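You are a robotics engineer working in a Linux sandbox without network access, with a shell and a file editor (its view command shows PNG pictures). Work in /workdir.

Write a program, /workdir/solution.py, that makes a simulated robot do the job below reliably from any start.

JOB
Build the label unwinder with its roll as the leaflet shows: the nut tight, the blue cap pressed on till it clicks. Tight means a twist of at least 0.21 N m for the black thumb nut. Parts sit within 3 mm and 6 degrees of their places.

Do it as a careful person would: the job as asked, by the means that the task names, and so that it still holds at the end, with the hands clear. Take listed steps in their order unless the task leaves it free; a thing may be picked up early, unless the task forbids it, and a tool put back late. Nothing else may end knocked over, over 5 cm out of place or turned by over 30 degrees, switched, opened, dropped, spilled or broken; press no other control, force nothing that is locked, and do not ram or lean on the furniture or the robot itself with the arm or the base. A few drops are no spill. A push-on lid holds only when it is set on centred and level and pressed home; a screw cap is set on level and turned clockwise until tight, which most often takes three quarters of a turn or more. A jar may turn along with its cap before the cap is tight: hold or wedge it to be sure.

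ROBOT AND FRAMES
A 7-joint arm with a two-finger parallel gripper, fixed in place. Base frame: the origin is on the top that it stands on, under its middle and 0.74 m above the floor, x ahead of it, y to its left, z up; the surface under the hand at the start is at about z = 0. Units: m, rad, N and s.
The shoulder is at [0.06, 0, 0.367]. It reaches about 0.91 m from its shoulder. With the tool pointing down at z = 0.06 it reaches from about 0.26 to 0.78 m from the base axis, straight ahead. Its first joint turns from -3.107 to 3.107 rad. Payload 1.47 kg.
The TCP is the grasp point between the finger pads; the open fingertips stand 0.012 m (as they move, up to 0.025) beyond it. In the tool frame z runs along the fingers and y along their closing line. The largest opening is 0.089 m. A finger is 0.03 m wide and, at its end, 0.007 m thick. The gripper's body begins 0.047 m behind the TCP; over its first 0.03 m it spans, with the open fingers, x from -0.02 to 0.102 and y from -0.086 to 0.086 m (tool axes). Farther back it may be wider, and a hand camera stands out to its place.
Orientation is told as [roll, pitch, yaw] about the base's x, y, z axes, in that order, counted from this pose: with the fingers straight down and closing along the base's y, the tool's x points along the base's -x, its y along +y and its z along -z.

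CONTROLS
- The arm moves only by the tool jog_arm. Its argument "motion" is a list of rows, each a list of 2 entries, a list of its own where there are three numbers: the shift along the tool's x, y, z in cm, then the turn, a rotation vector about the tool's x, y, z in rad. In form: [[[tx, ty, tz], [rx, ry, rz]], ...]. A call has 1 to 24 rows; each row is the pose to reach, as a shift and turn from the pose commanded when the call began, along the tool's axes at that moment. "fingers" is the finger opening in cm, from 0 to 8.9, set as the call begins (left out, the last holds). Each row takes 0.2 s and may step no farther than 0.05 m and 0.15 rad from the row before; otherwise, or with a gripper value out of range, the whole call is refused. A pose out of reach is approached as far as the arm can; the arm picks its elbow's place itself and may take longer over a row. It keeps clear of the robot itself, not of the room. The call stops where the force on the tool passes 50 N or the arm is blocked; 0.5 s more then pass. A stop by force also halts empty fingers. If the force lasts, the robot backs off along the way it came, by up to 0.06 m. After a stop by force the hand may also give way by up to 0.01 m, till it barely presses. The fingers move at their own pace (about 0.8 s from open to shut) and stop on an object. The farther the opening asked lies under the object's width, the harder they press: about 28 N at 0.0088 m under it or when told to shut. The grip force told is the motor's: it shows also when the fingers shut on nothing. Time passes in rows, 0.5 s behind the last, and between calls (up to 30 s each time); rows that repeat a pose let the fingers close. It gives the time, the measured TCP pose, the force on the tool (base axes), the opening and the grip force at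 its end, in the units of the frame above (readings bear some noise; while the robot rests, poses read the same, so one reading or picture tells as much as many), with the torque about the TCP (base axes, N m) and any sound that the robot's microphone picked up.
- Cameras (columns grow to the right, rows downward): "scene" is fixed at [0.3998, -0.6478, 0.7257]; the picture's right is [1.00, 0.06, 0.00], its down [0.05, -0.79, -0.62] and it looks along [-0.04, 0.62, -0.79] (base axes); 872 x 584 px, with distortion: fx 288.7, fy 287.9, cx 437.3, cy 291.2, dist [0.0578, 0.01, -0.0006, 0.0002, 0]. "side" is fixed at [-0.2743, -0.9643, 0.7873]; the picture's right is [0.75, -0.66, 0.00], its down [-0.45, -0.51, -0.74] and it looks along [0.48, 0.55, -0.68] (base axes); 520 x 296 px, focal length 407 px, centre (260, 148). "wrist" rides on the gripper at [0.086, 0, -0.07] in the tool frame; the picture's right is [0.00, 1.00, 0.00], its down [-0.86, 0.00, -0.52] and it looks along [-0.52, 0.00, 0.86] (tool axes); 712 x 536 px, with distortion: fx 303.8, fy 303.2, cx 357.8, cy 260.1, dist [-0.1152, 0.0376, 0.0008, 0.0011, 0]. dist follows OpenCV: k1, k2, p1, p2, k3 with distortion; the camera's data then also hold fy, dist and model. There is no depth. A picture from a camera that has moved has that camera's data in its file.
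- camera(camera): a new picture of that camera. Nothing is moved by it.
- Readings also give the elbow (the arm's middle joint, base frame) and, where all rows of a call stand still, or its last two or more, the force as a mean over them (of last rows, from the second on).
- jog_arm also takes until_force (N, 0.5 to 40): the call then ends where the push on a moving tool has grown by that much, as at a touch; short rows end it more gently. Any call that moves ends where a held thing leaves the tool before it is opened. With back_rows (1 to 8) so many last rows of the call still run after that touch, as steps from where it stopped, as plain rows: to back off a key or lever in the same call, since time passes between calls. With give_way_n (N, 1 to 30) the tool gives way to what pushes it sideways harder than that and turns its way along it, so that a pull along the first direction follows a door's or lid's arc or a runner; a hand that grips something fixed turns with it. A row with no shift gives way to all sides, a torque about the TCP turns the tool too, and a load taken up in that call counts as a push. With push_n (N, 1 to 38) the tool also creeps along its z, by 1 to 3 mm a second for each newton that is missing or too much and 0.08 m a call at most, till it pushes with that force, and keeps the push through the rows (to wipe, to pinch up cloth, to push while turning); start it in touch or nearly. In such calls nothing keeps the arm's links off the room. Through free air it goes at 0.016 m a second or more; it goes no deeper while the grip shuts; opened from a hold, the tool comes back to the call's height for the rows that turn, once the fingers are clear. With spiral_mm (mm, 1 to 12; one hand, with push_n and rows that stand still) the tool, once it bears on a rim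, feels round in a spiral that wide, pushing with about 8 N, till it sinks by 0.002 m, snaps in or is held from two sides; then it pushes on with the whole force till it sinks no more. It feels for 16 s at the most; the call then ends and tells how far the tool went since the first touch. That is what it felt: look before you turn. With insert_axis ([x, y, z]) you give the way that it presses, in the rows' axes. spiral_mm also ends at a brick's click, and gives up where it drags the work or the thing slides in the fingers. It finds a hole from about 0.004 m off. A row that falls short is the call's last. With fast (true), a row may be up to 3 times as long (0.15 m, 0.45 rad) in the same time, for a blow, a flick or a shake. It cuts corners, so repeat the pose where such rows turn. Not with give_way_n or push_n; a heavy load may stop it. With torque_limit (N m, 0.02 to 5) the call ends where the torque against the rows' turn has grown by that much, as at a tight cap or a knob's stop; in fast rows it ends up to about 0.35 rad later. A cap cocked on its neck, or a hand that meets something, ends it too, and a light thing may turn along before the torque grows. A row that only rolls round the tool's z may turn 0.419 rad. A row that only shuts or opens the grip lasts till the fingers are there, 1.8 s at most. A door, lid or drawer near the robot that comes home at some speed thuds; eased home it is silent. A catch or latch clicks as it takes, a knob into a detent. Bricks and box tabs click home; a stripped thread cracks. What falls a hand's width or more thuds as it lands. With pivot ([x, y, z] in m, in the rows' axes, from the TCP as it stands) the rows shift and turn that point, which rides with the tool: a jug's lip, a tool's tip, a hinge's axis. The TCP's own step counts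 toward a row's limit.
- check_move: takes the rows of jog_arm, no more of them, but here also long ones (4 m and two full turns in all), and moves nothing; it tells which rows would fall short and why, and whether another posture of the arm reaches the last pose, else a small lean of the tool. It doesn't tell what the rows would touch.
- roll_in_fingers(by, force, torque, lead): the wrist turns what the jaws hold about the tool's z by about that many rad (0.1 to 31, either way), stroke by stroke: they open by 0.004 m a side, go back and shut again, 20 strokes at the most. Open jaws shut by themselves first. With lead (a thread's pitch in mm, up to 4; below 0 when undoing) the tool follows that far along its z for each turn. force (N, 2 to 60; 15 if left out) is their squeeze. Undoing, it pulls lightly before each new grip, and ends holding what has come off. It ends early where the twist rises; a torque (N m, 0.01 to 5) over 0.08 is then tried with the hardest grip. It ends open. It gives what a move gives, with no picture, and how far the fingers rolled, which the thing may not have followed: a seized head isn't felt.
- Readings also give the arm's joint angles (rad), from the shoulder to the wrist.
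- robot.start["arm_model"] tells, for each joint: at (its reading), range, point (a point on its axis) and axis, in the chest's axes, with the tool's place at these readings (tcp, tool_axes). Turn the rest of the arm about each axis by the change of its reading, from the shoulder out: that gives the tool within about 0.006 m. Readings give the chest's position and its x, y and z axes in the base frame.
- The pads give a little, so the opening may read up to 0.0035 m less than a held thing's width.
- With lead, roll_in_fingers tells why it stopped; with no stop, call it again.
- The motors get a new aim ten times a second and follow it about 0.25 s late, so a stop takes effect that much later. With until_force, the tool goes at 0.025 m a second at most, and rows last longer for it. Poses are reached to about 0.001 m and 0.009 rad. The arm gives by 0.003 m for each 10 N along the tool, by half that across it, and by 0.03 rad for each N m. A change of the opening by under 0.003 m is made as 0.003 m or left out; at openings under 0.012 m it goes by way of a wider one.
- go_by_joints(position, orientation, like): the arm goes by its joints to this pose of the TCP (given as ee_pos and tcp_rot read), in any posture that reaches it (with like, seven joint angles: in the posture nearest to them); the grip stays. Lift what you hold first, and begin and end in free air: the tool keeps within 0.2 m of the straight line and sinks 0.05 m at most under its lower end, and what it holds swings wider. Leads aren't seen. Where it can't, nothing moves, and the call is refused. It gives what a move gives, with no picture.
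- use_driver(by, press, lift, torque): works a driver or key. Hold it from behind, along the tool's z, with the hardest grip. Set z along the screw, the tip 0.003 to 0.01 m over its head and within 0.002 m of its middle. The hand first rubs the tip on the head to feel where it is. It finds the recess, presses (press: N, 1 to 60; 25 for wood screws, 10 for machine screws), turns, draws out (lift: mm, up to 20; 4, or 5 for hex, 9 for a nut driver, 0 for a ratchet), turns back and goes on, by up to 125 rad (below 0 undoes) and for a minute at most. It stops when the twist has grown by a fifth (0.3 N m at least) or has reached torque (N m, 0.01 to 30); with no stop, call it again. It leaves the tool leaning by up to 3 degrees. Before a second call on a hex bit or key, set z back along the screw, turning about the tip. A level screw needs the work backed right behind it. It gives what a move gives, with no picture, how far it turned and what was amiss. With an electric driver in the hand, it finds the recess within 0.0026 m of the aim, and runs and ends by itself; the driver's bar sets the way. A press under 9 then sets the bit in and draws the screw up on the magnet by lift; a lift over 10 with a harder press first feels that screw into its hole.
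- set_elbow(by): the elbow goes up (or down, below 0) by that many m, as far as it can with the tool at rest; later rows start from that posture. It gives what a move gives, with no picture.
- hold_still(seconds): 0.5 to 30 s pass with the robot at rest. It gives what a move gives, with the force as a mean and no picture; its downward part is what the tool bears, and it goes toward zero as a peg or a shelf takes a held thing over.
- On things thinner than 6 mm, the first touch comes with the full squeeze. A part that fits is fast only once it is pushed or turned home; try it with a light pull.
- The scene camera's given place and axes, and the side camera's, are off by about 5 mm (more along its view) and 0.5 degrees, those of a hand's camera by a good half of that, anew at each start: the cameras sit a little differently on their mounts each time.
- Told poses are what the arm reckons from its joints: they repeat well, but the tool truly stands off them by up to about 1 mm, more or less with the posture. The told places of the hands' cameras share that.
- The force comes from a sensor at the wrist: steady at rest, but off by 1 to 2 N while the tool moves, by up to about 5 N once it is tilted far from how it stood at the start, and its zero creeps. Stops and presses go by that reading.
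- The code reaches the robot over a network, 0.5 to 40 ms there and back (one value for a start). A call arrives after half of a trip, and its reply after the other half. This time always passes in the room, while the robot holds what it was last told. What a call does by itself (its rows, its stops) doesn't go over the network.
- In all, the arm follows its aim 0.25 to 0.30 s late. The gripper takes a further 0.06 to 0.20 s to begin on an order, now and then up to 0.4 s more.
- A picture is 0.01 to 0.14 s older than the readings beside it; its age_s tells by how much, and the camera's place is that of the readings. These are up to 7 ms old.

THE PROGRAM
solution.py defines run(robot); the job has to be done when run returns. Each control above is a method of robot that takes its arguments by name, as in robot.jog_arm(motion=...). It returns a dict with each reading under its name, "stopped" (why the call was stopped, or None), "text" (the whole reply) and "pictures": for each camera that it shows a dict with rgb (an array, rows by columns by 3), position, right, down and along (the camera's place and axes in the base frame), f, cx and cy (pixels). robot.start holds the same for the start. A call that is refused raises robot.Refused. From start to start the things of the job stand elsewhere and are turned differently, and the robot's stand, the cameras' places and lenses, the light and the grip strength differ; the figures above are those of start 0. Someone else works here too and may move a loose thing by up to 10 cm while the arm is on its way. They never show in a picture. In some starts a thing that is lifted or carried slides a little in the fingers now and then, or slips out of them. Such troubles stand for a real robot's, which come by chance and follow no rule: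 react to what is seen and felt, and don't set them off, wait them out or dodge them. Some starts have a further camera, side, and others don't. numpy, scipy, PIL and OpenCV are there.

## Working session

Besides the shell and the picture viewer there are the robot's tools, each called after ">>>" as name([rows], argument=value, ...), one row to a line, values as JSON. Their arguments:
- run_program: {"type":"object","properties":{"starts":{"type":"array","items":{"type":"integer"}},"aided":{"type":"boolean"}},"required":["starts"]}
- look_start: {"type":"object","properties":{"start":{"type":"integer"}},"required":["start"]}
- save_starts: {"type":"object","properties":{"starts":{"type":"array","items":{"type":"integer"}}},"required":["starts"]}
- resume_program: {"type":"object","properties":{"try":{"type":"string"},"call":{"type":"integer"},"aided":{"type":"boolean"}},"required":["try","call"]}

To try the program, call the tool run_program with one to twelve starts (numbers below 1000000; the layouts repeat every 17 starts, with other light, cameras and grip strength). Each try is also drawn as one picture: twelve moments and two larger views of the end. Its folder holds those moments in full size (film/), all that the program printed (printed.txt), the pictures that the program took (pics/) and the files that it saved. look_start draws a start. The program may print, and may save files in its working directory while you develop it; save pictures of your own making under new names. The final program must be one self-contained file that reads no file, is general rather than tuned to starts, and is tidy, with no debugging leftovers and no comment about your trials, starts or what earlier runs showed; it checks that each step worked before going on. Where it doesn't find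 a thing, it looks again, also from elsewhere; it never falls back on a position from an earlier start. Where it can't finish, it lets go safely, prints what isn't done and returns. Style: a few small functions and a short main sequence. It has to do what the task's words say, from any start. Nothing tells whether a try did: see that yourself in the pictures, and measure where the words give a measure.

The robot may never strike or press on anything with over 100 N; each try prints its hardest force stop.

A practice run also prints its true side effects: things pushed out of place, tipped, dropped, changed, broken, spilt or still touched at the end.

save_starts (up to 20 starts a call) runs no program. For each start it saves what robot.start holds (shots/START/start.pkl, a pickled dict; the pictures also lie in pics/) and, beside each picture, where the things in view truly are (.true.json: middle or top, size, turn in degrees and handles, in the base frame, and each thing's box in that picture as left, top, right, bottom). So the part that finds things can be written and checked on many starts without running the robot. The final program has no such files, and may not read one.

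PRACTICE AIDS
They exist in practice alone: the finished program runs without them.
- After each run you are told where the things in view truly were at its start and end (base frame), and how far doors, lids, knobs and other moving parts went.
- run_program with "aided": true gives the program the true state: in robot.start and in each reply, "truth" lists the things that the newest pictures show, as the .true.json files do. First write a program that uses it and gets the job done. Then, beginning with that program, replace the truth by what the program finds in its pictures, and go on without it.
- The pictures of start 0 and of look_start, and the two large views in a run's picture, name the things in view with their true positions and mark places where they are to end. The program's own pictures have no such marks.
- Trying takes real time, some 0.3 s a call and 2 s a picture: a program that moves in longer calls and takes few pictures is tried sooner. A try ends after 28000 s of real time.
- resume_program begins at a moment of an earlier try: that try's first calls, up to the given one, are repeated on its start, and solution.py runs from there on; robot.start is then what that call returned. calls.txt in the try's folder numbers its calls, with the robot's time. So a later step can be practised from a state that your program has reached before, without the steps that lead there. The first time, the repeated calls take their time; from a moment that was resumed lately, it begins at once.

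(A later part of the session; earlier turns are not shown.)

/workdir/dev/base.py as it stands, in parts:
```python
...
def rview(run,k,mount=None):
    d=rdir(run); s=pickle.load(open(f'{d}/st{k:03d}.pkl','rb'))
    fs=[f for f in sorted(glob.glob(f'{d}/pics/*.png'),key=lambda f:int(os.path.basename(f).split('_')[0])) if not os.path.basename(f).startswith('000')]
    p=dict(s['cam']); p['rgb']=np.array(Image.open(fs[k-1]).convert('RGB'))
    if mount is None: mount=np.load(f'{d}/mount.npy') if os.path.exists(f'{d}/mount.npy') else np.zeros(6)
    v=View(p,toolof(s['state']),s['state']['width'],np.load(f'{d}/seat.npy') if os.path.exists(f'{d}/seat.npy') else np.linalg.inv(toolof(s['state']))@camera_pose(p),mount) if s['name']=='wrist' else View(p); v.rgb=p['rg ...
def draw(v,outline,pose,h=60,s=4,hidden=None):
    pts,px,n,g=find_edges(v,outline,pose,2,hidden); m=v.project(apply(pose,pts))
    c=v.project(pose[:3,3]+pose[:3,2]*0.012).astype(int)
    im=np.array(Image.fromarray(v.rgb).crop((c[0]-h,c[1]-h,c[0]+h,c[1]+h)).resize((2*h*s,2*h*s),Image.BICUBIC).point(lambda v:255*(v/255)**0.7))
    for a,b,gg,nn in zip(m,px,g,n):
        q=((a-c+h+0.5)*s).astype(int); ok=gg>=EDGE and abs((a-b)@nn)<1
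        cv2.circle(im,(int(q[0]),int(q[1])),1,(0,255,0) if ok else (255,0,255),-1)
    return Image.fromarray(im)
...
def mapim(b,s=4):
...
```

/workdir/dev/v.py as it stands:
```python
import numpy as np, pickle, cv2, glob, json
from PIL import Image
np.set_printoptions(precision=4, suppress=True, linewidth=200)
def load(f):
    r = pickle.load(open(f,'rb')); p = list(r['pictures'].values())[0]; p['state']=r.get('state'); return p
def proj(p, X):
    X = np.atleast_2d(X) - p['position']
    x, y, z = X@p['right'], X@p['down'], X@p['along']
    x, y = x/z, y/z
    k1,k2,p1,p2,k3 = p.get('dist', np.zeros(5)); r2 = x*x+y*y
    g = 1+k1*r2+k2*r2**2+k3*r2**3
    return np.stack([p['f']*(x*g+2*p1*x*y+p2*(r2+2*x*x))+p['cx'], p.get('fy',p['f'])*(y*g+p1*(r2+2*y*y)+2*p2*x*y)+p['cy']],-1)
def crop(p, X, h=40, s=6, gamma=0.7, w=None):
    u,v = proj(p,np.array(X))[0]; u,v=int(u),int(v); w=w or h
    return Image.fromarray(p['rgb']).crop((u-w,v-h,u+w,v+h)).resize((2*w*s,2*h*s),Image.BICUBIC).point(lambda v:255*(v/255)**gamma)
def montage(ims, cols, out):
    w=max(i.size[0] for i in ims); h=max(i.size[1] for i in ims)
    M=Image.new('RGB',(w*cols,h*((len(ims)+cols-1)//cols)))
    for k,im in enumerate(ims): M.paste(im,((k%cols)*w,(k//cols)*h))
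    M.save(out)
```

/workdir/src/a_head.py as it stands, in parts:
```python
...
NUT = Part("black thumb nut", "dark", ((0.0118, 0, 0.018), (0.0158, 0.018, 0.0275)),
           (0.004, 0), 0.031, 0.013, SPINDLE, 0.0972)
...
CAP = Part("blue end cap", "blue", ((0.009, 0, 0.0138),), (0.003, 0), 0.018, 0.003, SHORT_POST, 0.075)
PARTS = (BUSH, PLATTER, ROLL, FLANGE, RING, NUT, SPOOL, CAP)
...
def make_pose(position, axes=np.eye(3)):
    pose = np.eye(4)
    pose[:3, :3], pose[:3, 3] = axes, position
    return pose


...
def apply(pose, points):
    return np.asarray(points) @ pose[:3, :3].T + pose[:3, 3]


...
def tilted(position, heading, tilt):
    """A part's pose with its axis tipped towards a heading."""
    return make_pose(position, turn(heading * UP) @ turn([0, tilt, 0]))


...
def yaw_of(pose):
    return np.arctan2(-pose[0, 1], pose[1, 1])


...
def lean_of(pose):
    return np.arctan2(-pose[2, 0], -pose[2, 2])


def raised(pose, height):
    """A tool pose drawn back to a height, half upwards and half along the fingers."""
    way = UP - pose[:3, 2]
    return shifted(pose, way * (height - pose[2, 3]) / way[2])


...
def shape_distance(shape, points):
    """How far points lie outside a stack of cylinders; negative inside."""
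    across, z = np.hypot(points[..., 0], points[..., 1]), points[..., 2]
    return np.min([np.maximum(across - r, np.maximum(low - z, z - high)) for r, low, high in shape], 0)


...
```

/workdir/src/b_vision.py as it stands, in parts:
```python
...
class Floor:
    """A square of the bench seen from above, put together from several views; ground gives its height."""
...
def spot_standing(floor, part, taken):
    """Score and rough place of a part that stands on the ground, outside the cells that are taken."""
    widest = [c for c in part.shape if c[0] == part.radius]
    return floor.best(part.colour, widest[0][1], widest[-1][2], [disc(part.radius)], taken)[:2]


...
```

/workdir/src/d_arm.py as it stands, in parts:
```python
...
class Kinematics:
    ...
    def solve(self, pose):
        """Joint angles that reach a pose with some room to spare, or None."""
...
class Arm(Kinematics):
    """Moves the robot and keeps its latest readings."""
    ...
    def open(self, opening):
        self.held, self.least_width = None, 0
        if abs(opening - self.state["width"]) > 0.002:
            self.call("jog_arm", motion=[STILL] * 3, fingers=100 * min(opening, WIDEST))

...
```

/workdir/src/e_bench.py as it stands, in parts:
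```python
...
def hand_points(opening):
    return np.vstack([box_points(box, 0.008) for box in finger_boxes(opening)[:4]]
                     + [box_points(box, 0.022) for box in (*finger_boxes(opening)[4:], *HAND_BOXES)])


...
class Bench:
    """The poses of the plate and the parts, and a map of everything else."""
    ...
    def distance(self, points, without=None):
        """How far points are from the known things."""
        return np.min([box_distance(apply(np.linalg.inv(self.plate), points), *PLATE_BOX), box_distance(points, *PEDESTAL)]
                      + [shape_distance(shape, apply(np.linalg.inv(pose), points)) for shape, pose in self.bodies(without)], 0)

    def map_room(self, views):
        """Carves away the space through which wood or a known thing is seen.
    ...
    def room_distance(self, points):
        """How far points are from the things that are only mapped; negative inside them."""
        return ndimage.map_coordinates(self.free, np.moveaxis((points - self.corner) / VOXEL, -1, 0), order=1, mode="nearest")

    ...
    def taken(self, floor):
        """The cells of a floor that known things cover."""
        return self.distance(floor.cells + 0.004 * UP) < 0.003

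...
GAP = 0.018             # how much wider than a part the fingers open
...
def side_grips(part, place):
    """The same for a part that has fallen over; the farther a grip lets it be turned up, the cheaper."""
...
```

>>> run_program(starts=[13,14,17,20,10,1,3,5])

```text
start 13: the program ran to its end; ended at 506 s after 224 calls; force stops 0; side effects: none; picture: runs/017_start13/film.png
truly, at the start (base frame, m): unwinder base middle [0.489, 0.102, 0.055], turned -134.0 degrees; green bush middle [0.351, 0.116, 0.006], turned 19.0 degrees; grey platter middle [0.706, 0.158, 0.014], turned 75.0 degrees; narrow label roll middle [0.237, 0.18, 0.02], turned -77.0 degrees; orange flange middle [0.592, -0.004, 0.013], turned 176.0 degrees; red brake ring middle [0.256, 0.021, 0.005], turned 153.0 degrees; guide spool middle [0.443, 0.207, 0.026], turned 124.0 degrees; black thumb nut middle [0.407, -0.113, 0.015], turned -165.0 degrees; blue end cap middle [0.356, 0.011, 0.009], turned 138.0 degrees; pink bottle middle [0.665, 0.382, 0.044], turned -85.0 degrees; unwinder leaflet middle [0.696, -0.152, 0.133], turned -137.0 degrees; green bottle middle [0.714, 0.332, 0.044], turned -10.0 degrees
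truly, at the end (base frame, m): unwinder base middle [0.489, 0.102, 0.055], turned -133.0 degrees; green bush middle [0.513, 0.128, 0.02], turned -3.0 degrees; grey platter middle [0.513, 0.128, 0.04], turned 24.0 degrees; narrow label roll middle [0.513, 0.128, 0.05], turned -158.0 degrees; orange flange middle [0.513, 0.128, 0.075], turned 114.0 degrees; red brake ring middle [0.513, 0.128, 0.093], turned 100.0 degrees; guide spool middle [0.438, 0.047, 0.048], turned -17.0 degrees; black thumb nut middle [0.513, 0.127, 0.112], turned 162.0 degrees; blue end cap middle [0.438, 0.047, 0.084], turned 110.0 degrees; unwinder leaflet middle [0.696, -0.152, 0.133], turned -137.0 degrees
Trouble with the orange flange: the fingers hold nothing.
Trouble with the red brake ring: the fingers hold nothing.
The nut bears a twist of 0.31 N m.
The cap has clicked.
The unwinder is built.

start 14: the program ran to its end; ended at 402 s after 177 calls; force stops 0; side effects: none; picture: runs/017_start14/film.png
truly, at the start (base frame, m): unwinder base middle [0.4, 0.24, 0.055], turned 180.0 degrees; green bush middle [0.513, 0.046, 0.006], turned -39.0 degrees; grey platter middle [0.599, 0.179, 0.014], turned 130.0 degrees; narrow label roll middle [0.209, 0.277, 0.02], turned 160.0 degrees; orange flange middle [0.442, 0.404, 0.013], turned -49.0 degrees; red brake ring middle [0.428, 0.128, 0.005], turned 69.0 degrees; guide spool middle [0.352, 0.365, 0.026], turned -68.0 degrees; black thumb nut middle [0.389, 0.071, 0.015], turned -51.0 degrees; blue end cap middle [0.327, 0.081, 0.009], turned 52.0 degrees
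truly, at the end (base frame, m): unwinder base middle [0.4, 0.24, 0.055], turned 180.0 degrees; green bush middle [0.435, 0.24, 0.02], turned -53.0 degrees; grey platter middle [0.435, 0.24, 0.04], turned -170.0 degrees; narrow label roll middle [0.435, 0.24, 0.05], turned -178.0 degrees; orange flange middle [0.435, 0.24, 0.075], turned -12.0 degrees; red brake ring middle [0.435, 0.24, 0.093], turned 117.0 degrees; guide spool middle [0.325, 0.24, 0.048], turned -25.0 degrees; black thumb nut middle [0.435, 0.24, 0.112], turned -49.0 degrees; blue end cap middle [0.325, 0.24, 0.084], turned 95.0 degrees; unwinder leaflet middle [0.408, -0.099, 0.133], turned 175.0 degrees
The nut bears a twist of 0.31 N m.
The cap has clicked.
The unwinder is built.

start 17: the program ran to its end; ended at 390 s after 248 calls; force stops 0; side effects: none; picture: runs/017_start17/film.png
truly, at the start (base frame, m): unwinder base middle [0.26, -0.45, 0.055], turned -90.0 degrees; green bush middle [0.429, -0.527, 0.006], turned -171.0 degrees; grey platter middle [0.256, -0.212, 0.014], turned 70.0 degrees; narrow label roll middle [0.354, -0.608, 0.02], turned -87.0 degrees; orange flange middle [0.094, -0.392, 0.013], turned -77.0 degrees; red brake ring middle [0.448, -0.693, 0.005], turned 156.0 degrees; guide spool middle [0.158, -0.675, 0.026], turned -83.0 degrees; black thumb nut middle [0.402, -0.366, 0.015], turned 85.0 degrees; blue end cap middle [0.404, -0.421, 0.009], turned 110.0 degrees; unwinder leaflet middle [0.582, -0.374, 0.133], turned -88.0 degrees; green bottle middle [0.27, -0.11, 0.044], turned 35.0 degrees; pink bottle middle [0.2, -0.11, 0.044], turned -40.0 degrees; orange bottle middle [0.27, -0.04, 0.044], turned 10.0 degrees; green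 bottle middle [0.2, -0.04, 0.044], turned -65.0 degrees
truly, at the end (base frame, m): unwinder base middle [0.26, -0.45, 0.055], turned -90.0 degrees; green bush middle [0.26, -0.415, 0.02], turned 2.0 degrees; grey platter middle [0.26, -0.415, 0.04], turned 104.0 degrees; narrow label roll middle [0.26, -0.415, 0.05], turned -36.0 degrees; orange flange middle [0.26, -0.415, 0.075], turned -4.0 degrees; red brake ring middle [0.26, -0.414, 0.094], turned -155.0 degrees; guide spool middle [0.158, -0.675, 0.026], turned -83.0 degrees; black thumb nut middle [0.229, -0.15, 0.014], turned -137.0 degrees; blue end cap middle [0.404, -0.421, 0.009], turned 110.0 degrees; green bottle middle [0.273, -0.107, 0.044], turned 34.0 degrees; pink bottle middle [0.2, -0.11, 0.044], turned -40.0 degrees; orange bottle middle [0.27, -0.04, 0.044], turned 10.0 degrees; green bottle middle [0.2, -0.04, 0.044], turned -65.0 degrees; purple bottle middle [0.34, -0.04, 0.044], turned 85.0 degrees; purple bottle middle [0.27, 0.03, 0.044], turned -15.0 degrees; orange bottle middle [0.2, 0.03, 0.044], turned -90.0 degrees
Trouble with the green bush: the fingers hold nothing.
Trouble with the black thumb nut: the fingers hold nothing.
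Trouble with the black thumb nut: the hand did not get where it should (stopped).
Trouble with the black thumb nut: the hand did not get where it should (stopped).
Trouble with the black thumb nut: the hand did not get where it should (stopped).
Trouble with the black thumb nut: the hand did not get where it should (stopped).
Trouble with the black thumb nut: the hand did not get where it should (stopped).
Stopped: the black thumb nut could not be put on. Not done: black thumb nut, guide spool, blue end cap

start 20: the program ran to its end; ended at 527 s after 249 calls; force stops 0; side effects: none; picture: runs/017_start20/film.png
truly, at the start (base frame, m): unwinder base middle [0.4, 0.14, 0.055], turned 180.0 degrees; green bush middle [0.58, 0.19, 0.006], turned 44.0 degrees; grey platter middle [0.588, 0.044, 0.014], turned 9.0 degrees; narrow label roll middle [0.163, 0.102, 0.02], turned -6.0 degrees; orange flange middle [0.433, 0.297, 0.013], turned 13.0 degrees; red brake ring middle [0.254, 0.096, 0.005], turned -88.0 degrees; guide spool middle [0.281, 0.303, 0.026], turned -11.0 degrees; black thumb nut middle [0.239, -0.031, 0.015], turned -66.0 degrees; blue end cap middle [0.326, 0.243, 0.009], turned -175.0 degrees; unwinder leaflet middle [0.391, -0.197, 0.133], turned -180.0 degrees; green bottle middle [0.74, 0.13, 0.044], turned -55.0 degrees; pink bottle middle [0.74, 0.2, 0.044], turned -130.0 degrees; purple bottle middle [0.81, 0.06, 0.044], turned -5.0 degrees; orange bottle middle [0.81, 0.13, 0.044], turned -80.0 degrees
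truly, at the end (base frame, m): unwinder base middle [0.4, 0.14, 0.055], turned 180.0 degrees; green bush middle [0.435, 0.14, 0.02], turned 110.0 degrees; grey platter middle [0.435, 0.14, 0.04], turned 96.0 degrees; narrow label roll middle [0.436, 0.14, 0.05], turned 94.0 degrees; orange flange middle [0.435, 0.14, 0.075], turned 64.0 degrees; red brake ring middle [0.435, 0.14, 0.093], turned -47.0 degrees; guide spool middle [0.325, 0.14, 0.048], turned 14.0 degrees; black thumb nut middle [0.435, 0.14, 0.112], turned 15.0 degrees; blue end cap middle [0.325, 0.14, 0.084], turned -169.0 degrees; unwinder leaflet middle [0.391, -0.197, 0.133], turned -180.0 degrees
Trouble with the red brake ring: the fingers hold nothing.
The nut bears a twist of 0.31 N m.
The cap has clicked.
The unwinder is built.

start 10: the program ran to its end; ended at 465 s after 202 calls; force stops 0; side effects: none; picture: runs/017_start10/film.png
truly, at the start (base frame, m): unwinder base middle [0.3, -0.332, 0.055], turned -74.0 degrees; green bush middle [0.446, -0.344, 0.006], turned -107.0 degrees; grey platter middle [0.487, -0.137, 0.014], turned 16.0 degrees; narrow label roll middle [0.267, -0.519, 0.02], turned -33.0 degrees; orange flange middle [0.091, -0.318, 0.013], turned -93.0 degrees; red brake ring middle [0.3, -0.623, 0.005], turned -108.0 degrees; guide spool middle [0.363, -0.177, 0.026], turned 7.0 degrees; black thumb nut middle [0.136, -0.459, 0.015], turned 126.0 degrees; blue end cap middle [0.436, -0.409, 0.009], turned -174.0 degrees; purple bottle middle [0.34, 0.06, 0.044], turned 85.0 degrees; pink bottle middle [0.34, 0.13, 0.044], turned 60.0 degrees; orange bottle middle [0.27, 0.06, 0.044], turned 10.0 degrees; green bottle middle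 [0.27, -0.01, 0.044], turned 35.0 degrees; purple bottle middle [0.27, 0.13, 0.044], turned -15.0 degrees; tote leaflet middle [0.599, 0.32, 0.133], turned -90.0 degrees; green bottle middle [0.2, 0.06, 0.044], turned -65.0 degrees
truly, at the end (base frame, m): unwinder base middle [0.299, -0.332, 0.055], turned -74.0 degrees; green bush middle [0.29, -0.299, 0.02], turned 67.0 degrees; grey platter middle [0.29, -0.299, 0.04], turned 31.0 degrees; narrow label roll middle [0.29, -0.299, 0.05], turned 51.0 degrees; orange flange middle [0.29, -0.299, 0.075], turned 7.0 degrees; red brake ring middle [0.29, -0.298, 0.093], turned -23.0 degrees; guide spool middle [0.321, -0.404, 0.048], turned 49.0 degrees; black thumb nut middle [0.289, -0.298, 0.112], turned -107.0 degrees; blue end cap middle [0.32, -0.404, 0.084], turned -80.0 degrees; unwinder leaflet middle [0.605, -0.424, 0.133], turned -92.0 degrees
Trouble with the black thumb nut: the fingers hold nothing.
The nut bears a twist of 0.31 N m.
The cap has clicked.
The unwinder is built.

start 1: the program ran to its end; ended at 545 s after 245 calls; force stops 0; side effects: none; picture: runs/017_start1/film.png
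truly, at the start (base frame, m): unwinder base middle [0.181, -0.744, 0.055], turned 123.0 degrees; green bush middle [0.403, -0.564, 0.006], turned -28.0 degrees; grey platter middle [0.204, -0.25, 0.014], turned 92.0 degrees; narrow label roll middle [0.294, -0.548, 0.02], turned -88.0 degrees; orange flange middle [0.382, -0.333, 0.013], turned -8.0 degrees; red brake ring middle [0.437, -0.45, 0.005], turned -74.0 degrees; guide spool middle [0.229, -0.456, 0.026], turned 12.0 degrees; black thumb nut middle [0.286, -0.436, 0.015], turned -51.0 degrees; blue end cap middle [0.179, -0.512, 0.009], turned 105.0 degrees; purple bottle middle [0.34, -0.09, 0.044], turned 85.0 degrees; green bottle middle [0.27, -0.16, 0.044], turned 35.0 degrees; orange bottle middle [0.27, -0.09, 0.044], turned 10.0 degrees; pink bottle middle [0.34, -0.02, 0.044], turned 60.0 degrees; pink bottle middle [0.2, -0.16, 0.044], turned -40.0 degrees; purple bottle middle [0.27, -0.02, 0.044], turned -15.0 degrees; green bottle middle [0.2, -0.09, 0.044], turned -65.0 degrees
truly, at the end (base frame, m): unwinder base middle [0.108, -0.621, 0.055], turned 121.0 degrees; green bush middle [0.127, -0.651, 0.02], turned -105.0 degrees; grey platter middle [0.127, -0.651, 0.04], turned 33.0 degrees; narrow label roll middle [0.127, -0.651, 0.05], turned -158.0 degrees; orange flange middle [0.127, -0.651, 0.075], turned -98.0 degrees; red brake ring middle [0.127, -0.651, 0.093], turned -58.0 degrees; guide spool middle [0.07, -0.557, 0.048], turned -68.0 degrees; black thumb nut middle [0.126, -0.651, 0.112], turned 160.0 degrees; blue end cap middle [0.07, -0.556, 0.084], turned 41.0 degrees
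The nut bears a twist of 0.30 N m.
Trouble with the blue end cap: it is not where it was seen.
Trouble with the blue end cap: it is not where it was seen.
Trouble with the blue end cap: it is not where it was seen.
The cap has clicked.
The unwinder is built.

start 3: the program ran to its end; ended at 632 s after 316 calls; force stops 0; side effects: none; picture: runs/017_start3/film.png
truly, at the start (base frame, m): unwinder base middle [0.4, 0.14, 0.055], turned 180.0 degrees; green bush middle [0.58, 0.19, 0.006], turned 44.0 degrees; grey platter middle [0.588, 0.044, 0.014], turned 9.0 degrees; narrow label roll middle [0.163, 0.102, 0.02], turned -6.0 degrees; orange flange middle [0.433, 0.297, 0.013], turned 13.0 degrees; red brake ring middle [0.254, 0.096, 0.005], turned -88.0 degrees; guide spool middle [0.281, 0.303, 0.026], turned -11.0 degrees; black thumb nut middle [0.239, -0.031, 0.015], turned -66.0 degrees; blue end cap middle [0.326, 0.243, 0.009], turned -175.0 degrees
truly, at the end (base frame, m): unwinder base middle [0.4, 0.14, 0.055], turned 180.0 degrees; green bush middle [0.435, 0.14, 0.02], turned 110.0 degrees; grey platter middle [0.435, 0.14, 0.04], turned 96.0 degrees; narrow label roll middle [0.435, 0.14, 0.05], turned 95.0 degrees; orange flange middle [0.436, 0.14, 0.075], turned 63.0 degrees; red brake ring middle [0.435, 0.14, 0.093], turned -46.0 degrees; guide spool middle [0.326, 0.14, 0.048], turned 13.0 degrees; black thumb nut middle [0.435, 0.14, 0.112], turned 39.0 degrees; blue end cap middle [0.325, 0.14, 0.084], turned -169.0 degrees; unwinder leaflet middle [0.391, -0.197, 0.133], turned -180.0 degrees
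Trouble with the grey platter: the fingers hold nothing.
Trouble with the red brake ring: the fingers hold nothing.
Trouble with the black thumb nut: the fingers hold nothing.
The nut bears a twist of 0.31 N m.
The cap has clicked.
The unwinder is built.

start 5: the program ran to its end; ended at 486 s after 214 calls; force stops 0; side effects: none; picture: runs/017_start5/film.png
truly, at the start (base frame, m): unwinder base middle [0.281, -0.386, 0.055], turned 92.0 degrees; green bush middle [0.255, -0.186, 0.006], turned -84.0 degrees; grey platter middle [0.404, -0.186, 0.014], turned -115.0 degrees; narrow label roll middle [0.41, -0.533, 0.02], turned -167.0 degrees; orange flange middle [0.415, -0.406, 0.013], turned -175.0 degrees; red brake ring middle [0.219, -0.236, 0.005], turned 22.0 degrees; guide spool middle [0.279, -0.58, 0.026], turned -117.0 degrees; black thumb nut middle [0.394, -0.314, 0.015], turned -179.0 degrees; blue end cap middle [0.212, -0.744, 0.009], turned 88.0 degrees; green bottle middle [0.27, -0.06, 0.044], turned 35.0 degrees; pink bottle middle [0.2, -0.06, 0.044], turned -40.0 degrees; unwinder leaflet middle [0.593, -0.392, 0.133], turned -89.0 degrees; orange bottle middle [0.27, 0.01, 0.044], turned 10.0 degrees; purple bottle middle [0.34, 0.01, 0.044], turned 85.0 degrees; green bottle middle [0.2, 0.01, 0.044], turned -65.0 degrees
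truly, at the end (base frame, m): unwinder base middle [0.281, -0.386, 0.055], turned 92.0 degrees; green bush middle [0.281, -0.421, 0.02], turned -70.0 degrees; grey platter middle [0.281, -0.421, 0.04], turned -64.0 degrees; narrow label roll middle [0.281, -0.422, 0.05], turned -121.0 degrees; orange flange middle [0.282, -0.421, 0.075], turned -120.0 degrees; red brake ring middle [0.282, -0.421, 0.093], turned 93.0 degrees; guide spool middle [0.279, -0.311, 0.048], turned -50.0 degrees; black thumb nut middle [0.282, -0.421, 0.112], turned -147.0 degrees; blue end cap middle [0.278, -0.311, 0.084], turned 157.0 degrees; green bottle middle [0.27, -0.06, 0.044], turned 35.0 degrees; pink bottle middle [0.2, -0.06, 0.044], turned -40.0 degrees; unwinder leaflet middle [0.593, -0.392, 0.133], turned -89.0 degrees; orange bottle middle [0.27, 0.01, 0.044], turned 10.0 degrees; purple bottle middle [0.34, 0.01, 0.044], turned 85.0 degrees; green bottle middle [0.2, 0.01, 0.044], turned -65.0 degrees
The nut bears a twist of 0.34 N m.
The cap has clicked.
The unwinder is built.
```

```bash
cd /workdir; for s in 13 17 20 10 3; do echo "== $s"; ./lg 017_start$s | grep -v "^ fit \|spot_\| pic " | grep -B4 "hold nothing" | sed -E 's/ F=\[[^]]*\]//' | cut -c1-200; done
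```

```text
== 13
 #86 {m: 4,fingers: 1.9999} t=136.9 p=[0.5926,-0.0053,0.0393] r=[-0.004,-0.002,-2.555] w=0.0295 g=19.8 
 #87 {m: 3,until_force: 7} t=138.1 p=[0.5924,-0.0052,0.0511] r=[-0.004,-0.002,-2.555] w=0.0295 g=19.8 
 #88 {m: 6} t=139.9 p=[0.5921,-0.005,0.2004] r=[-0.004,-0.002,-2.555] w=0.0252 g=1.7 
 #89 go_by {} t=140.5 p=[0.5922,-0.0048,0.2009] r=[-0.004,-0.002,-2.555] w=0.0204 g=0.0 the held thing left the tool; the commanded pose is now the measured one [heard: thud,stopped: the held thing le
Trouble with the orange flange: the fingers hold nothing.
--
 #122 {m: 6} t=195.2 p=[0.2582,0.0209,0.0697] r=[-0.002,-0.205,-3.03] w=0.048 g=0.1 
 #124 {m: 1} t=196.1 p=[0.2582,0.0209,0.0697] r=[-0.002,-0.203,-3.03] w=0.048 g=0.1 
 #125 {m: 9,until_force: 8} t=198.4 p=[0.2545,0.0208,0.0296] r=[-0.002,-0.203,-3.03] w=0.048 g=0.1 
 #126 {m: 4,fingers: 2.3} t=200.2 p=[0.2545,0.0208,0.0296] r=[-0.002,-0.203,-3.032] w=0.0228 g=0.0 
Trouble with the red brake ring: the fingers hold nothing.
== 17
 #22 {m: 4,fingers: 1.4000} t=30.5 p=[0.4296,-0.5281,0.0271] r=[0.0,0.002,0.382] w=0.0231 g=23.4 
 #23 {m: 3,until_force: 7} t=31.7 p=[0.4289,-0.5272,0.0394] r=[0.002,0.002,0.382] w=0.0231 g=22.8 
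 #24 {m: 7} t=33.8 p=[0.429,-0.5273,0.2001] r=[0.002,0.0,0.382] w=0.0231 g=23.2 
 #25 go_by {} t=37.0 p=[0.2833,-0.4382,0.2036] r=[-0.002,0.004,2.553] w=0.0139 g=0.2 the held thing left the tool; the commanded pose is now the measured one [heard: thud,stopped: the held thing left 
Trouble with the green bush: the fingers hold nothing.
--
 #156 {m: 9,until_force: 8} t=249.7 p=[0.4029,-0.3676,0.0381] r=[0.003,-0.002,1.717] w=0.0479 g=0.1 
 #157 {m: 4,fingers: 2.0999} t=251.6 p=[0.4029,-0.3676,0.0383] r=[0.003,0.0,1.717] w=0.0303 g=23.4 
 #158 {m: 3,until_force: 7} t=252.8 p=[0.403,-0.3671,0.0502] r=[0.005,-0.002,1.717] w=0.0303 g=23.5 
 #159 {m: 7} t=255.0 p=[0.4027,-0.3671,0.2002] r=[0.0,0.001,1.717] w=0.0207 g=0.1 stopped in row 7: the held thing left the tool; the commanded pose is now the measured one [heard: thud,thud]
Trouble with the black thumb nut: the fingers hold nothing.
== 20
 #134 {m: 2} t=203.5 p=[0.3019,0.1064,0.1999] r=[0.002,-0.202,3.0] w=0.0281 g=16.1 
 #135 go_by {} t=205.4 p=[0.3631,0.2007,0.2006] r=[-0.002,-0.203,-2.831] w=0.0281 g=15.4 
 #136 go_by {} t=206.7 p=[0.4235,0.2965,0.2004] r=[0.002,-0.201,-2.46] w=0.0281 g=15.2 
 #137 {m: 6} t=208.4 p=[0.4122,0.2864,0.055] r=[0.002,-0.202,-2.461] w=0.0215 g=0.1 stopped in row 6: the held thing left the tool; the commanded pose is now the measured one [heard: thud]
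Trouble with the red brake ring: the fingers hold nothing.
== 10
 #122 {m: 4,fingers: 2.0999} t=188.2 p=[0.1366,-0.4584,0.0382] r=[0.0,-0.003,1.738] w=0.0304 g=24.1 
 #123 {m: 3,until_force: 7} t=189.4 p=[0.1366,-0.4582,0.0495] r=[0.0,-0.003,1.738] w=0.0304 g=24.3 
 #124 {m: 7} t=191.4 p=[0.1367,-0.4585,0.1993] r=[0.0,0.0,1.739] w=0.0304 g=24.3 
 #125 go_by {} t=193.1 p=[0.2132,-0.3805,0.2] r=[0.005,0.002,2.545] w=0.0205 g=0.2 the held thing left the tool; the commanded pose is now the measured one [heard: thud,stopped: the held thing left th
Trouble with the black thumb nut: the fingers hold nothing.
== 3
 #39 {m: 1} t=56.6 p=[0.5857,0.0438,0.0781] r=[-0.002,-0.001,-3.065] w=0.042 g=0.0 
 #40 {m: 8,until_force: 8} t=58.8 p=[0.5859,0.0437,0.0381] r=[-0.002,-0.001,-3.065] w=0.042 g=0.1 
 #41 {m: 4,fingers: 1.4000} t=60.5 p=[0.586,0.0438,0.0381] r=[-0.003,-0.001,-3.065] w=0.0244 g=27.1 
 #42 {m: 3,until_force: 7} t=61.7 p=[0.5869,0.0437,0.0535] r=[-0.002,0.004,-3.065] w=0.0139 g=0.2 
Trouble with the grey platter: the fingers hold nothing.
--
 #154 {m: 4,fingers: 2.3} t=230.7 p=[0.41,0.2846,0.0266] r=[-0.002,0.002,-2.458] w=0.0281 g=13.6 
 #155 {m: 3,until_force: 7} t=231.8 p=[0.4099,0.2844,0.0385] r=[-0.002,0.002,-2.458] w=0.0281 g=13.3 
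 #156 {m: 7} t=233.8 p=[0.4093,0.2846,0.1993] r=[-0.002,0.0,-2.458] w=0.0281 g=14.0 
 #157 go_by {} t=235.4 p=[0.4304,0.2105,0.2003] r=[0.0,0.002,-2.045] w=0.0232 g=0.0 the held thing left the tool; the commanded pose is now the measured one [heard: thud,stopped: the held thing left t
Trouble with the red brake ring: the fingers hold nothing.
--
 #241 {m: 4,fingers: 2.0999} t=367.4 p=[0.5835,0.0114,0.0382] r=[0.002,-0.004,-3.121] w=0.0307 g=27.4 
 #242 {m: 3,until_force: 7} t=368.6 p=[0.5831,0.0113,0.0495] r=[0.002,-0.004,-3.121] w=0.0307 g=27.1 
 #243 {m: 7} t=371.4 p=[0.5837,0.0124,0.1992] r=[0.002,-0.004,-3.121] w=0.0307 g=27.5 
 #244 go_by {} t=372.8 p=[0.5466,0.0627,0.2029] r=[-0.002,-0.002,-2.668] w=0.0208 g=0.0 the held thing left the tool; the commanded pose is now the measured one [heard: thud,stopped: the held thing le
Trouble with the black thumb nut: the fingers hold nothing.
```

```bash
cd /workdir; grep -n "Trouble" runs/017_start17/log.txt; W=200 ./lg 017_start17 | grep -v "^ fit \|spot_ly" | awk '/thumb nut: the fingers/{f=1} f' | head -60
```

```text
46:Trouble with the green bush: the fingers hold nothing.
307:Trouble with the black thumb nut: the fingers hold nothing.
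394:Trouble with the black thumb nut: the hand did not get where it should (stopped).
439:Trouble with the black thumb nut: the hand did not get where it should (stopped).
484:Trouble with the black thumb nut: the hand did not get where it should (stopped).
529:Trouble with the black thumb nut: the hand did not get where it should (stopped).
574:Trouble with the black thumb nut: the hand did not get where it should (stopped).
Trouble with the black thumb nut: the fingers hold nothing.
 #160 {m: 3,fingers: 4.9} t=256.5 p=[0.4027,-0.3671,0.2001] r=[0.0,0.0,1.717] F=[0.3,0.6,-0.2] w=0.049 g=0.0 
 #161 {m: 3,fingers: 8.9} t=258.1 p=[0.4028,-0.367,0.2001] r=[0.0,0.0,1.717] F=[0.2,0.5,-0.2] w=0.0887 g=0.0 
 #162 go_by {} t=260.4 p=[0.314,-0.3762,0.2] r=[0.0,0.0,0.166] F=[0.1,0.4,-0.1] w=0.0887 g=0.0 
 #163 pic 38 wrist
 #164 go_by {} t=263.4 p=[0.2853,-0.4372,0.1999] r=[0.002,0.002,2.047] F=[0.4,0.6,-0.1] w=0.0887 g=0.1 
 #165 pic 39 wrist
 #166 go_by {} t=266.5 p=[0.3528,-0.4385,0.2001] r=[0.002,-0.004,-2.124] F=[0.3,0.4,0.0] w=0.0887 g=0.0 
 #167 pic 40 wrist
 find_on_post black thumb nut None 
 spot_standing black thumb nut 0.73 [ 0.103 -0.07 0. ] 
 #168 go_by {} t=268.5 p=[0.2252,-0.3193,0.2] r=[0.0,-0.005,-2.232] F=[0.6,0.7,-0.1] w=0.0887 g=0.1 
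 #169 pic 41 wrist
 #170 go_by {} t=271.5 p=[0.1584,-0.3096,0.1995] r=[0.0,0.0,1.88] F=[0.4,0.7,-0.2] w=0.0887 g=0.1 
 #171 pic 42 wrist
 #172 go_by {} t=274.6 p=[0.1957,-0.2551,0.1998] r=[-0.002,0.004,0.059] F=[0.2,0.4,0.3] w=0.0887 g=0.0 
 #173 pic 43 wrist
 spot_standing black thumb nut 0.56 [ 0.047 -0.102 0. ] 
 measure_anyhow black thumb nut None truth [] mid None 
 spot_standing black thumb nut 0.72 [ 0.235 -0.16 0. ] 
 #174 go_by {} t=276.8 p=[0.2407,-0.2559,0.2001] r=[0.0,0.005,0.183] F=[0.4,0.5,0.1] w=0.0887 g=0.1 
 #175 pic 44 wrist
 #176 go_by {} t=279.8 p=[0.2119,-0.3173,0.2002] r=[-0.002,-0.002,2.019] F=[0.2,0.3,0.1] w=0.0887 g=0.0 
 #177 pic 45 wrist
 #178 go_by {} t=282.9 p=[0.2789,-0.3175,0.1996] r=[0.003,-0.002,-2.107] F=[0.3,0.4,0.1] w=0.0887 g=0.2 
 #179 pic 46 wrist
 spot_standing black thumb nut 0.79 [ 0.23 -0.156 0. ] 
 measure_anyhow black thumb nut [ 217.2 -144. 11.5] tilt 77.1 yaw -20.4 truth [] mid [ 0.2293 -0.1498 0.0146] 
 spot_standing black thumb nut 0.63 [ 0.304 -0.463 0.014] 
 #180 go_by {} t=287.7 p=[0.252,-0.1606,0.2002] r=[0.002,-0.253,2.702] F=[0.2,0.3,-0.1] w=0.0887 g=0.1 
 #181 {m: 3,fingers: 4.9} t=289.5 p=[0.252,-0.1607,0.2002] r=[0.002,-0.253,2.702] F=[0.1,0.4,-0.1] w=0.049 g=0.1 
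 #182 pic 47 wrist
 #183 {m: 6} t=291.5 p=[0.2379,-0.1533,0.0698] r=[-0.003,-0.255,2.717] F=[-0.2,0.3,0.1] w=0.049 g=0.1 
 #184 pic 48 wrist
 #185 {m: 1} t=292.3 p=[0.2369,-0.1531,0.0699] r=[-0.002,-0.253,2.726] F=[0.1,0.2,0.1] w=0.049 g=0.0 
 #186 {m: 9,until_force: 8} t=293.5 p=[0.2371,-0.1533,0.0652] r=[-0.003,-0.251,2.726] F=[0.1,0.2,0.9] w=0.049 g=0.0 stopped in row 3: the force on the tool changed by as much as was asked; the command
Trouble with the black thumb nut: the hand did not get where it should (stopped).
 #187 {m: 6} t=295.2 p=[0.2526,-0.1596,0.2003] r=[-0.003,-0.251,2.73] F=[0.3,0.5,0.0] w=0.049 g=0.0 
 #188 {m: 3,fingers: 8.9} t=297.0 p=[0.2526,-0.1597,0.2001] r=[-0.003,-0.253,2.728] F=[0.4,0.5,-0.1] w=0.0887 g=0.0 
 #189 go_by {} t=299.7 p=[0.2897,-0.3117,0.1999] r=[0.0,0.003,-2.075] F=[0.3,0.6,0.4] w=0.0887 g=0.1 
 #190 pic 49 wrist
 #191 go_by {} t=302.8 p=[0.2231,-0.3124,0.1996] r=[-0.002,0.004,2.049] F=[0.4,0.6,0.2] w=0.0887 g=0.1 
 #192 pic 50 wrist
 #193 go_by {} t=305.8 p=[0.2494,-0.2509,0.2001] r=[0.0,0.0,0.214] F=[0.3,0.6,0.0] w=0.0887 g=0.1 
 #194 pic 51 wrist
 spot_standing black thumb nut 0.78 [ 0.232 -0.157 0. ] 
 spot_standing black thumb nut 0.78 [ 0.23 -0.155 0. ] 
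 measure_anyhow black thumb nut [ 217. -144.3 11.4] tilt 77.2 yaw -73.2 truth [] mid [ 0.2292 -0.1499 0.0144] 
 spot_standing black thumb nut 0.57 [ 0.289 -0.367 0.014] 
 #195 go_by {} t=311.4 p=[0.2531,-0.1611,0.2002] r=[-0.002,-0.257,2.709] F=[0.1,0.3,0.4] w=0.0887 g=0.0 
 #196 {m: 3,fingers: 4.9} t=313.1 p=[0.2531,-0.1611,0.2002] r=[-0.002,-0.257,2.709] F=[0.2,0.4,0.3] w=0.049 g=0.1 
 #197 pic 52 wrist
 #198 {m: 6} t=314.9 p=[0.2394,-0.1539,0.073] r=[-0.002,-0.258,2.707] F=[0.4,0.6,0.2] w=0.049 g=0.1 
 #199 pic 53 wrist
 #200 {m: 1} t=315.8 p=[0.239,-0.1534,0.0727] r=[0.0,-0.257,2.726] F=[0.3,0.5,0.1] w=0.049 g=0.0 
 #201 {m: 9,until_force: 8} t=317.1 p=[0.2375,-0.1537,0.0652] r=[-0.004,-0.253,2.726] F=[0.0,0.7,0.3] w=0.049 g=0.0 stopped in row 4: the force on the tool changed by as much as was asked; the command
Trouble with the black thumb nut: the hand did not get where it should (stopped).
 #202 {m: 6} t=318.9 p=[0.2527,-0.1596,0.1999] r=[-0.002,-0.253,2.726] F=[-0.1,0.6,0.5] w=0.049 g=0.2 
 #203 {m: 3,fingers: 8.9} t=320.4 p=[0.2528,-0.1598,0.1999] r=[-0.002,-0.253,2.726] F=[-0.1,0.6,0.2] w=0.0887 g=0.1 
 #204 go_by {} t=323.2 p=[0.2901,-0.3114,0.2002] r=[0.0,-0.002,-2.075] F=[0.3,0.3,0.3] w=0.0887 g=0.1 
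```

```bash
cd /workdir; for s in 13 17 20 10 3 1; do echo "== $s"; ./lg 017_start$s | grep "Trouble\|measure_anyhow" | cut -c1-120 | head -9; done; echo; W=170 ./lg 017_start13 119 126;  W=170 ./lg 017_start1/ 190 215 | grep -v "spot_ly" | awk '!/^ fit/ || n++<12' | head -50
```

```text
== 13
Trouble with the orange flange: the fingers hold nothing.
 measure_anyhow orange flange [593.5 -3.5 0. ] yaw 0.0 truth [] mid [ 0.5935 -0.0035 0.013 ] 
Trouble with the red brake ring: the fingers hold nothing.
 measure_anyhow red brake ring [318.6 -20.4 0. ] yaw 0.0 truth [] mid [ 0.3186 -0.0204 0.005 ] 
== 17
Trouble with the green bush: the fingers hold nothing.
 measure_anyhow green bush [ 300.9 -455.6 14. ] yaw 0.0 truth [] mid [ 0.3009 -0.4556 0.02 ] 
Trouble with the black thumb nut: the fingers hold nothing.
 measure_anyhow black thumb nut None truth [] mid None 
 measure_anyhow black thumb nut [ 217.2 -144. 11.5] tilt 77.1 yaw -20.4 truth [] mid [ 0.2293 -0.1498 0.0146] 
Trouble with the black thumb nut: the hand did not get where it should (stopped).
 measure_anyhow black thumb nut [ 217. -144.3 11.4] tilt 77.2 yaw -73.2 truth [] mid [ 0.2292 -0.1499 0.0144] 
Trouble with the black thumb nut: the hand did not get where it should (stopped).
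 measure_anyhow black thumb nut [ 217. -144.3 11.4] tilt 77.3 yaw -73.8 truth [] mid [ 0.2292 -0.1498 0.0144] 
== 20
Trouble with the red brake ring: the fingers hold nothing.
 measure_anyhow red brake ring [395.7 279.1 0. ] yaw 0.0 truth [] mid [0.3957 0.2791 0.005 ] 
== 10
Trouble with the black thumb nut: the fingers hold nothing.
 measure_anyhow black thumb nut [ 158.7 -343.5 0. ] yaw 0.0 truth [] mid [ 0.1587 -0.3435 0.0138] 
== 3
Trouble with the grey platter: the fingers hold nothing.
 measure_anyhow grey platter [584.9 56. 0. ] yaw 0.0 truth [] mid [0.5849 0.056 0.0135] 
Trouble with the red brake ring: the fingers hold nothing.
 measure_anyhow red brake ring [417.4 201.8 10.9] tilt 48.0 yaw 44.8 truth [] mid [0.4174 0.2055 0.0143] 
 measure_anyhow red brake ring [428.8 285.3 0. ] yaw 0.0 truth [] mid [0.4288 0.2853 0.005 ] 
Trouble with the black thumb nut: the fingers hold nothing.
 measure_anyhow black thumb nut [558.3 46.4 0. ] yaw 0.0 truth [] mid [0.5583 0.0464 0.0138] 
== 1
Trouble with the blue end cap: it is not where it was seen.
 measure_anyhow blue end cap [ 179.5 -512.2 0. ] yaw 0.0 truth [] mid [ 0.1795 -0.5122 0.0069] 
Trouble with the blue end cap: it is not where it was seen.
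 measure_anyhow blue end cap [ 179.6 -512. 0. ] yaw 0.0 truth [] mid [ 0.1796 -0.512 0.0069] 
Trouble with the blue end cap: it is not where it was seen.
 measure_anyhow blue end cap [ 179.5 -512.3 0. ] yaw 0.0 truth [] mid [ 0.1795 -0.5123 0.0069] 

 #119 go_by {} t=192.1 p=[0.3185,0.0282,0.2] r=[-0.003,-0.2,-3.03] F=[-0.6,0.4,-0.8] w=0.048 g=0.0 
 #120 {m: 2} t=193.2 p=[0.2721,0.0234,0.1997] r=[-0.002,-0.2,-3.03] F=[-0.1,0.1,-0.4] w=0.048 g=0.0 
 #121 pic 29 wrist
 spot_standing red brake ring 0.90 [0.256 0.021 0. ] 
 fit red brake ring [256.1 20.9 0. ] yaw 0.0 d=[-0.9 -1. 0. ] q=0.99 
 fit red brake ring [256.1 20.9 0. ] yaw 0.0 d=[0.1 0. 0. ] q=1.00 
 #122 {m: 6} t=195.2 p=[0.2582,0.0209,0.0697] r=[-0.002,-0.205,-3.03] F=[-0.1,0.0,-0.7] w=0.048 g=0.1 
 #123 pic 30 wrist
 spot_standing red brake ring 0.86 [0.258 0.02 0. ] 
 fit red brake ring [256. 21. 0.] yaw 0.0 d=[-0.1 0.1 0. ] q=1.00 
 fit red brake ring [256. 21. 0.] yaw 0.0 d=[-2.1 1.1 0. ] q=1.00 
 #124 {m: 1} t=196.1 p=[0.2582,0.0209,0.0697] r=[-0.002,-0.203,-3.03] F=[-0.3,0.5,-0.7] w=0.048 g=0.1 
 #125 {m: 9,until_force: 8} t=198.4 p=[0.2545,0.0208,0.0296] r=[-0.002,-0.203,-3.03] F=[-0.3,0.5,-0.6] w=0.048 g=0.1 
 #126 {m: 4,fingers: 2.3} t=200.2 p=[0.2545,0.0208,0.0296] r=[-0.002,-0.203,-3.032] F=[-0.3,0.4,-0.4] w=0.0228 g=0.0 
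Trouble with the red brake ring: the fingers hold nothing.awk: fatal: cannot open file `/workdir/runs/017_start1/calls.txt/log.txt' for reading: Not a directory
```

```bash
cd /workdir; sed -i 's#^f=.*#f=/workdir/runs/$1/log.txt; [ -f $f ] || f=$(ls -d /workdir/runs/$1* | head -1)/log.txt#' lg; W=170 ./lg 017_start1 | grep -B9 "not where" | cut -c1-150
```

```text
 #194 pic 43 wrist
 fit guide spool [ 69.8 -556.8 21.8] yaw 120.8 d=[-0.5 -0.2 -0.2] q=0.93 
 find_on_post guide spool -0.2 
 #195 go_by {} t=463.7 p=[0.1815,-0.5116,0.1996] r=[0.0,0.0,1.805] F=[-0.6,0.0,0.1] w=0.038 g=0.0 
 #196 {m: 3,fingers: 3.5999} t=464.9 p=[0.1814,-0.5116,0.1995] r=[-0.002,0.0,1.805] F=[-0.4,-0.2,0.1] w=0.0351 g=0.0 
 #197 pic 44 wrist
 spot_standing blue end cap 0.75 [ 0.178 -0.513 0. ] 
 fit blue end cap [ 178.4 -509.8 0. ] yaw 0.0 d=[-3.2 2. 0. ] q=0.54 
 fit blue end cap [ 178.4 -509.8 0. ] yaw 0.0 d=[0.8 3.1 0. ] q=0.54 
Trouble with the blue end cap: it is not where it was seen.
--
 measure_anyhow blue end cap [ 179.5 -512.2 0. ] yaw 0.0 truth [] mid [ 0.1795 -0.5122 0.0069] 
 spot_standing blue end cap 0.00 [-0.118 -0.812 0. ] 
 spot_lying blue end cap 0.00 [-0.118 -0.812 0. ] 
 #205 go_by {} t=480.2 p=[0.1792,-0.5125,0.1996] r=[0.004,-0.002,1.799] F=[-0.3,0.0,0.2] w=0.0889 g=0.0 
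 #206 {m: 3,fingers: 3.5999} t=482.0 p=[0.1792,-0.5124,0.2004] r=[0.004,0.0,1.799] F=[-0.2,0.1,0.1] w=0.0356 g=0.1 
 #207 pic 48 wrist
 spot_standing blue end cap 0.80 [ 0.178 -0.51 0. ] 
 fit blue end cap [ 178.1 -509.9 0. ] yaw 0.0 d=[-1.4 2.3 0. ] q=0.54 
 fit blue end cap [ 178.3 -510.7 0. ] yaw 0.0 d=[-0.2 -0.4 0. ] q=0.50 
Trouble with the blue end cap: it is not where it was seen.
--
 measure_anyhow blue end cap [ 179.6 -512. 0. ] yaw 0.0 truth [] mid [ 0.1796 -0.512 0.0069] 
 spot_standing blue end cap 0.00 [-0.121 -0.812 0. ] 
 spot_lying blue end cap 0.00 [-0.121 -0.812 0. ] 
 #215 go_by {} t=497.4 p=[0.1798,-0.5119,0.2] r=[-0.002,0.0,1.803] F=[-0.4,0.0,0.0] w=0.0889 g=0.1 
 #216 {m: 3,fingers: 3.5999} t=499.1 p=[0.1799,-0.5119,0.2] r=[-0.002,0.002,1.803] F=[-0.4,-0.1,0.0] w=0.0359 g=0.0 
 #217 pic 52 wrist
 spot_standing blue end cap 0.75 [ 0.179 -0.513 0. ] 
 fit blue end cap [ 178.9 -510.9 0. ] yaw 0.0 d=[-0.7 1.1 0. ] q=0.52 
 fit blue end cap [ 178.9 -510.7 0. ] yaw 0.0 d=[0.3 2.3 0. ] q=0.52 
Trouble with the blue end cap: it is not where it was seen.
```

```bash
cd /workdir; cat > /tmp/a.py <<'E'
exec(open('dev/base.py').read())
rdir=lambda r:'runs/'+r
ims=[]
for k in (44,48,52):
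    v=rview('017_start1',k); P=make_pose([0.1795,-0.5122,0])
    ims.append(draw(v,partial(part_outline,CAP),P,h=30,s=6))
v=rview('017_start1',44); ims.append(Image.fromarray(v.rgb).resize((478,360)))
W=Image.new('RGB',(sum(i.width for i in ims),360)); x=0
for i in ims: W.paste(i,(x,0)); x+=i.width
W.save('/tmp/a.png')
E
python3 /tmp/a.py
```

```text
(no output)
```

View /tmp/a.png

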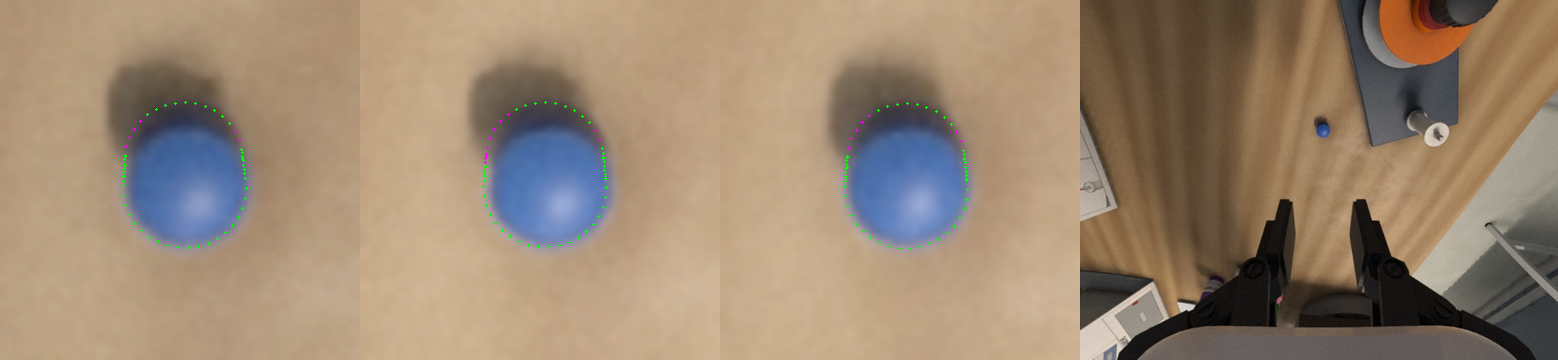

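```bash
cd /workdir; cat >> dev/base.py <<'E'
def rdir(run): return f'runs/{run}' if os.path.isdir(f'runs/{run}') else sorted(glob.glob(f'runs/{run}*'))[0]
class FakeRobot:
    def __init__(s,n): s.start=pickle.load(open(f'shots/{n}/start.pkl','rb'))
def rbench(run,k,survey_pics=range(1,8)):
    L=pickle.load(open(f'{rdir(run)}/look{k:03d}.pkl','rb')); N={p.name:p for p in PARTS}
    vs=[rview(run,i) for i in survey_pics]; b=Bench(); b.plate=L['plate']
    floor=Floor(vs,b.plate[:2,3],0.62)
    for part in sorted(PARTS,key=lambda p:-p.radius):
        sc,pl=spot_standing(floor,part,b.taken(floor)); b.loose[part]=make_pose(pl)
    b.map_room(vs); b.loose={N[n]:v for n,v in L['loose'].items()}; b.mounted={N[n]:v for n,v in L['mounted'].items()}
    return b,L,[rview(run,i) for i in L['pics']]
E
cat > /tmp/a.py <<'E'
exec(open('dev/base.py').read())
np.set_printoptions(precision=3,suppress=True)
b,L,vs=rbench('017_start17',46); arm=Arm(FakeRobot(17))
P=tilted([0.2172,-0.144,0.0115],np.radians(-24),np.radians(77)); b.loose[NUT]=P
bott=[(0.27,-0.11),(0.2,-0.11),(0.27,-0.04),(0.2,-0.04)]
hand=hand_points(NUT.width+GAP); out=[]
for c,t in side_grips(NUT,P):
    pts=np.vstack([apply(raised(t,t[2,3]+up),hand) for up in (0,0.025,0.06)])
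    true=min(shape_distance(((0.019,0,0.087),),pts-[x,y,0]).min() for x,y in bott)
    out.append((true,b.room_distance(pts).min(),b.distance(pts,NUT).min(),c,lean_of(t),yaw_of(t),arm.solve(t) is not None))
out=np.array(out); print(out[np.argsort(-out[:,0])][::12][:14])
im=mapim(b); a=Image.fromarray(vs[2].rgb); W=Image.new('RGB',(im.width+a.width,564)); W.paste(im,(0,0)); W.paste(a,(im.width,0)); W.save('/tmp/a.png')
E
python3 /tmp/a.py
```

```text
[[-0.008 -0.012  0.03   1.016 -0.043  2.723  1.   ]
 [-0.01  -0.013 -0.     2.025 -0.043 -0.419  1.   ]
 [-0.011 -0.014  0.047  0.337  0.254  2.723  1.   ]
 [-0.012 -0.014 -0.01   2.291  0.254 -0.419  0.   ]
 [-0.013 -0.014  0.005  1.623 -0.339  2.723  0.   ]
 [-0.013 -0.015 -0.007  2.19   0.105 -0.419  1.   ]
 [-0.014 -0.015  0.027  1.149 -0.487 -0.419  0.   ]
 [-0.015 -0.015  0.022  1.402 -0.191  2.723  0.   ]
 [-0.015 -0.014  0.058  0.556  0.402  2.723  1.   ]
 [-0.015 -0.017 -0.014  2.827  0.402 -0.419  0.   ]
 [-0.016 -0.016 -0.014  3.123  0.55  -0.419  0.   ]
 [-0.016 -0.017  0.049  0.412  0.254  2.723  1.   ]
 [-0.016 -0.015 -0.015  2.681  0.254 -0.419  0.   ]
 [-0.017 -0.019 -0.015  2.947  0.402 -0.419  0.   ]]
```

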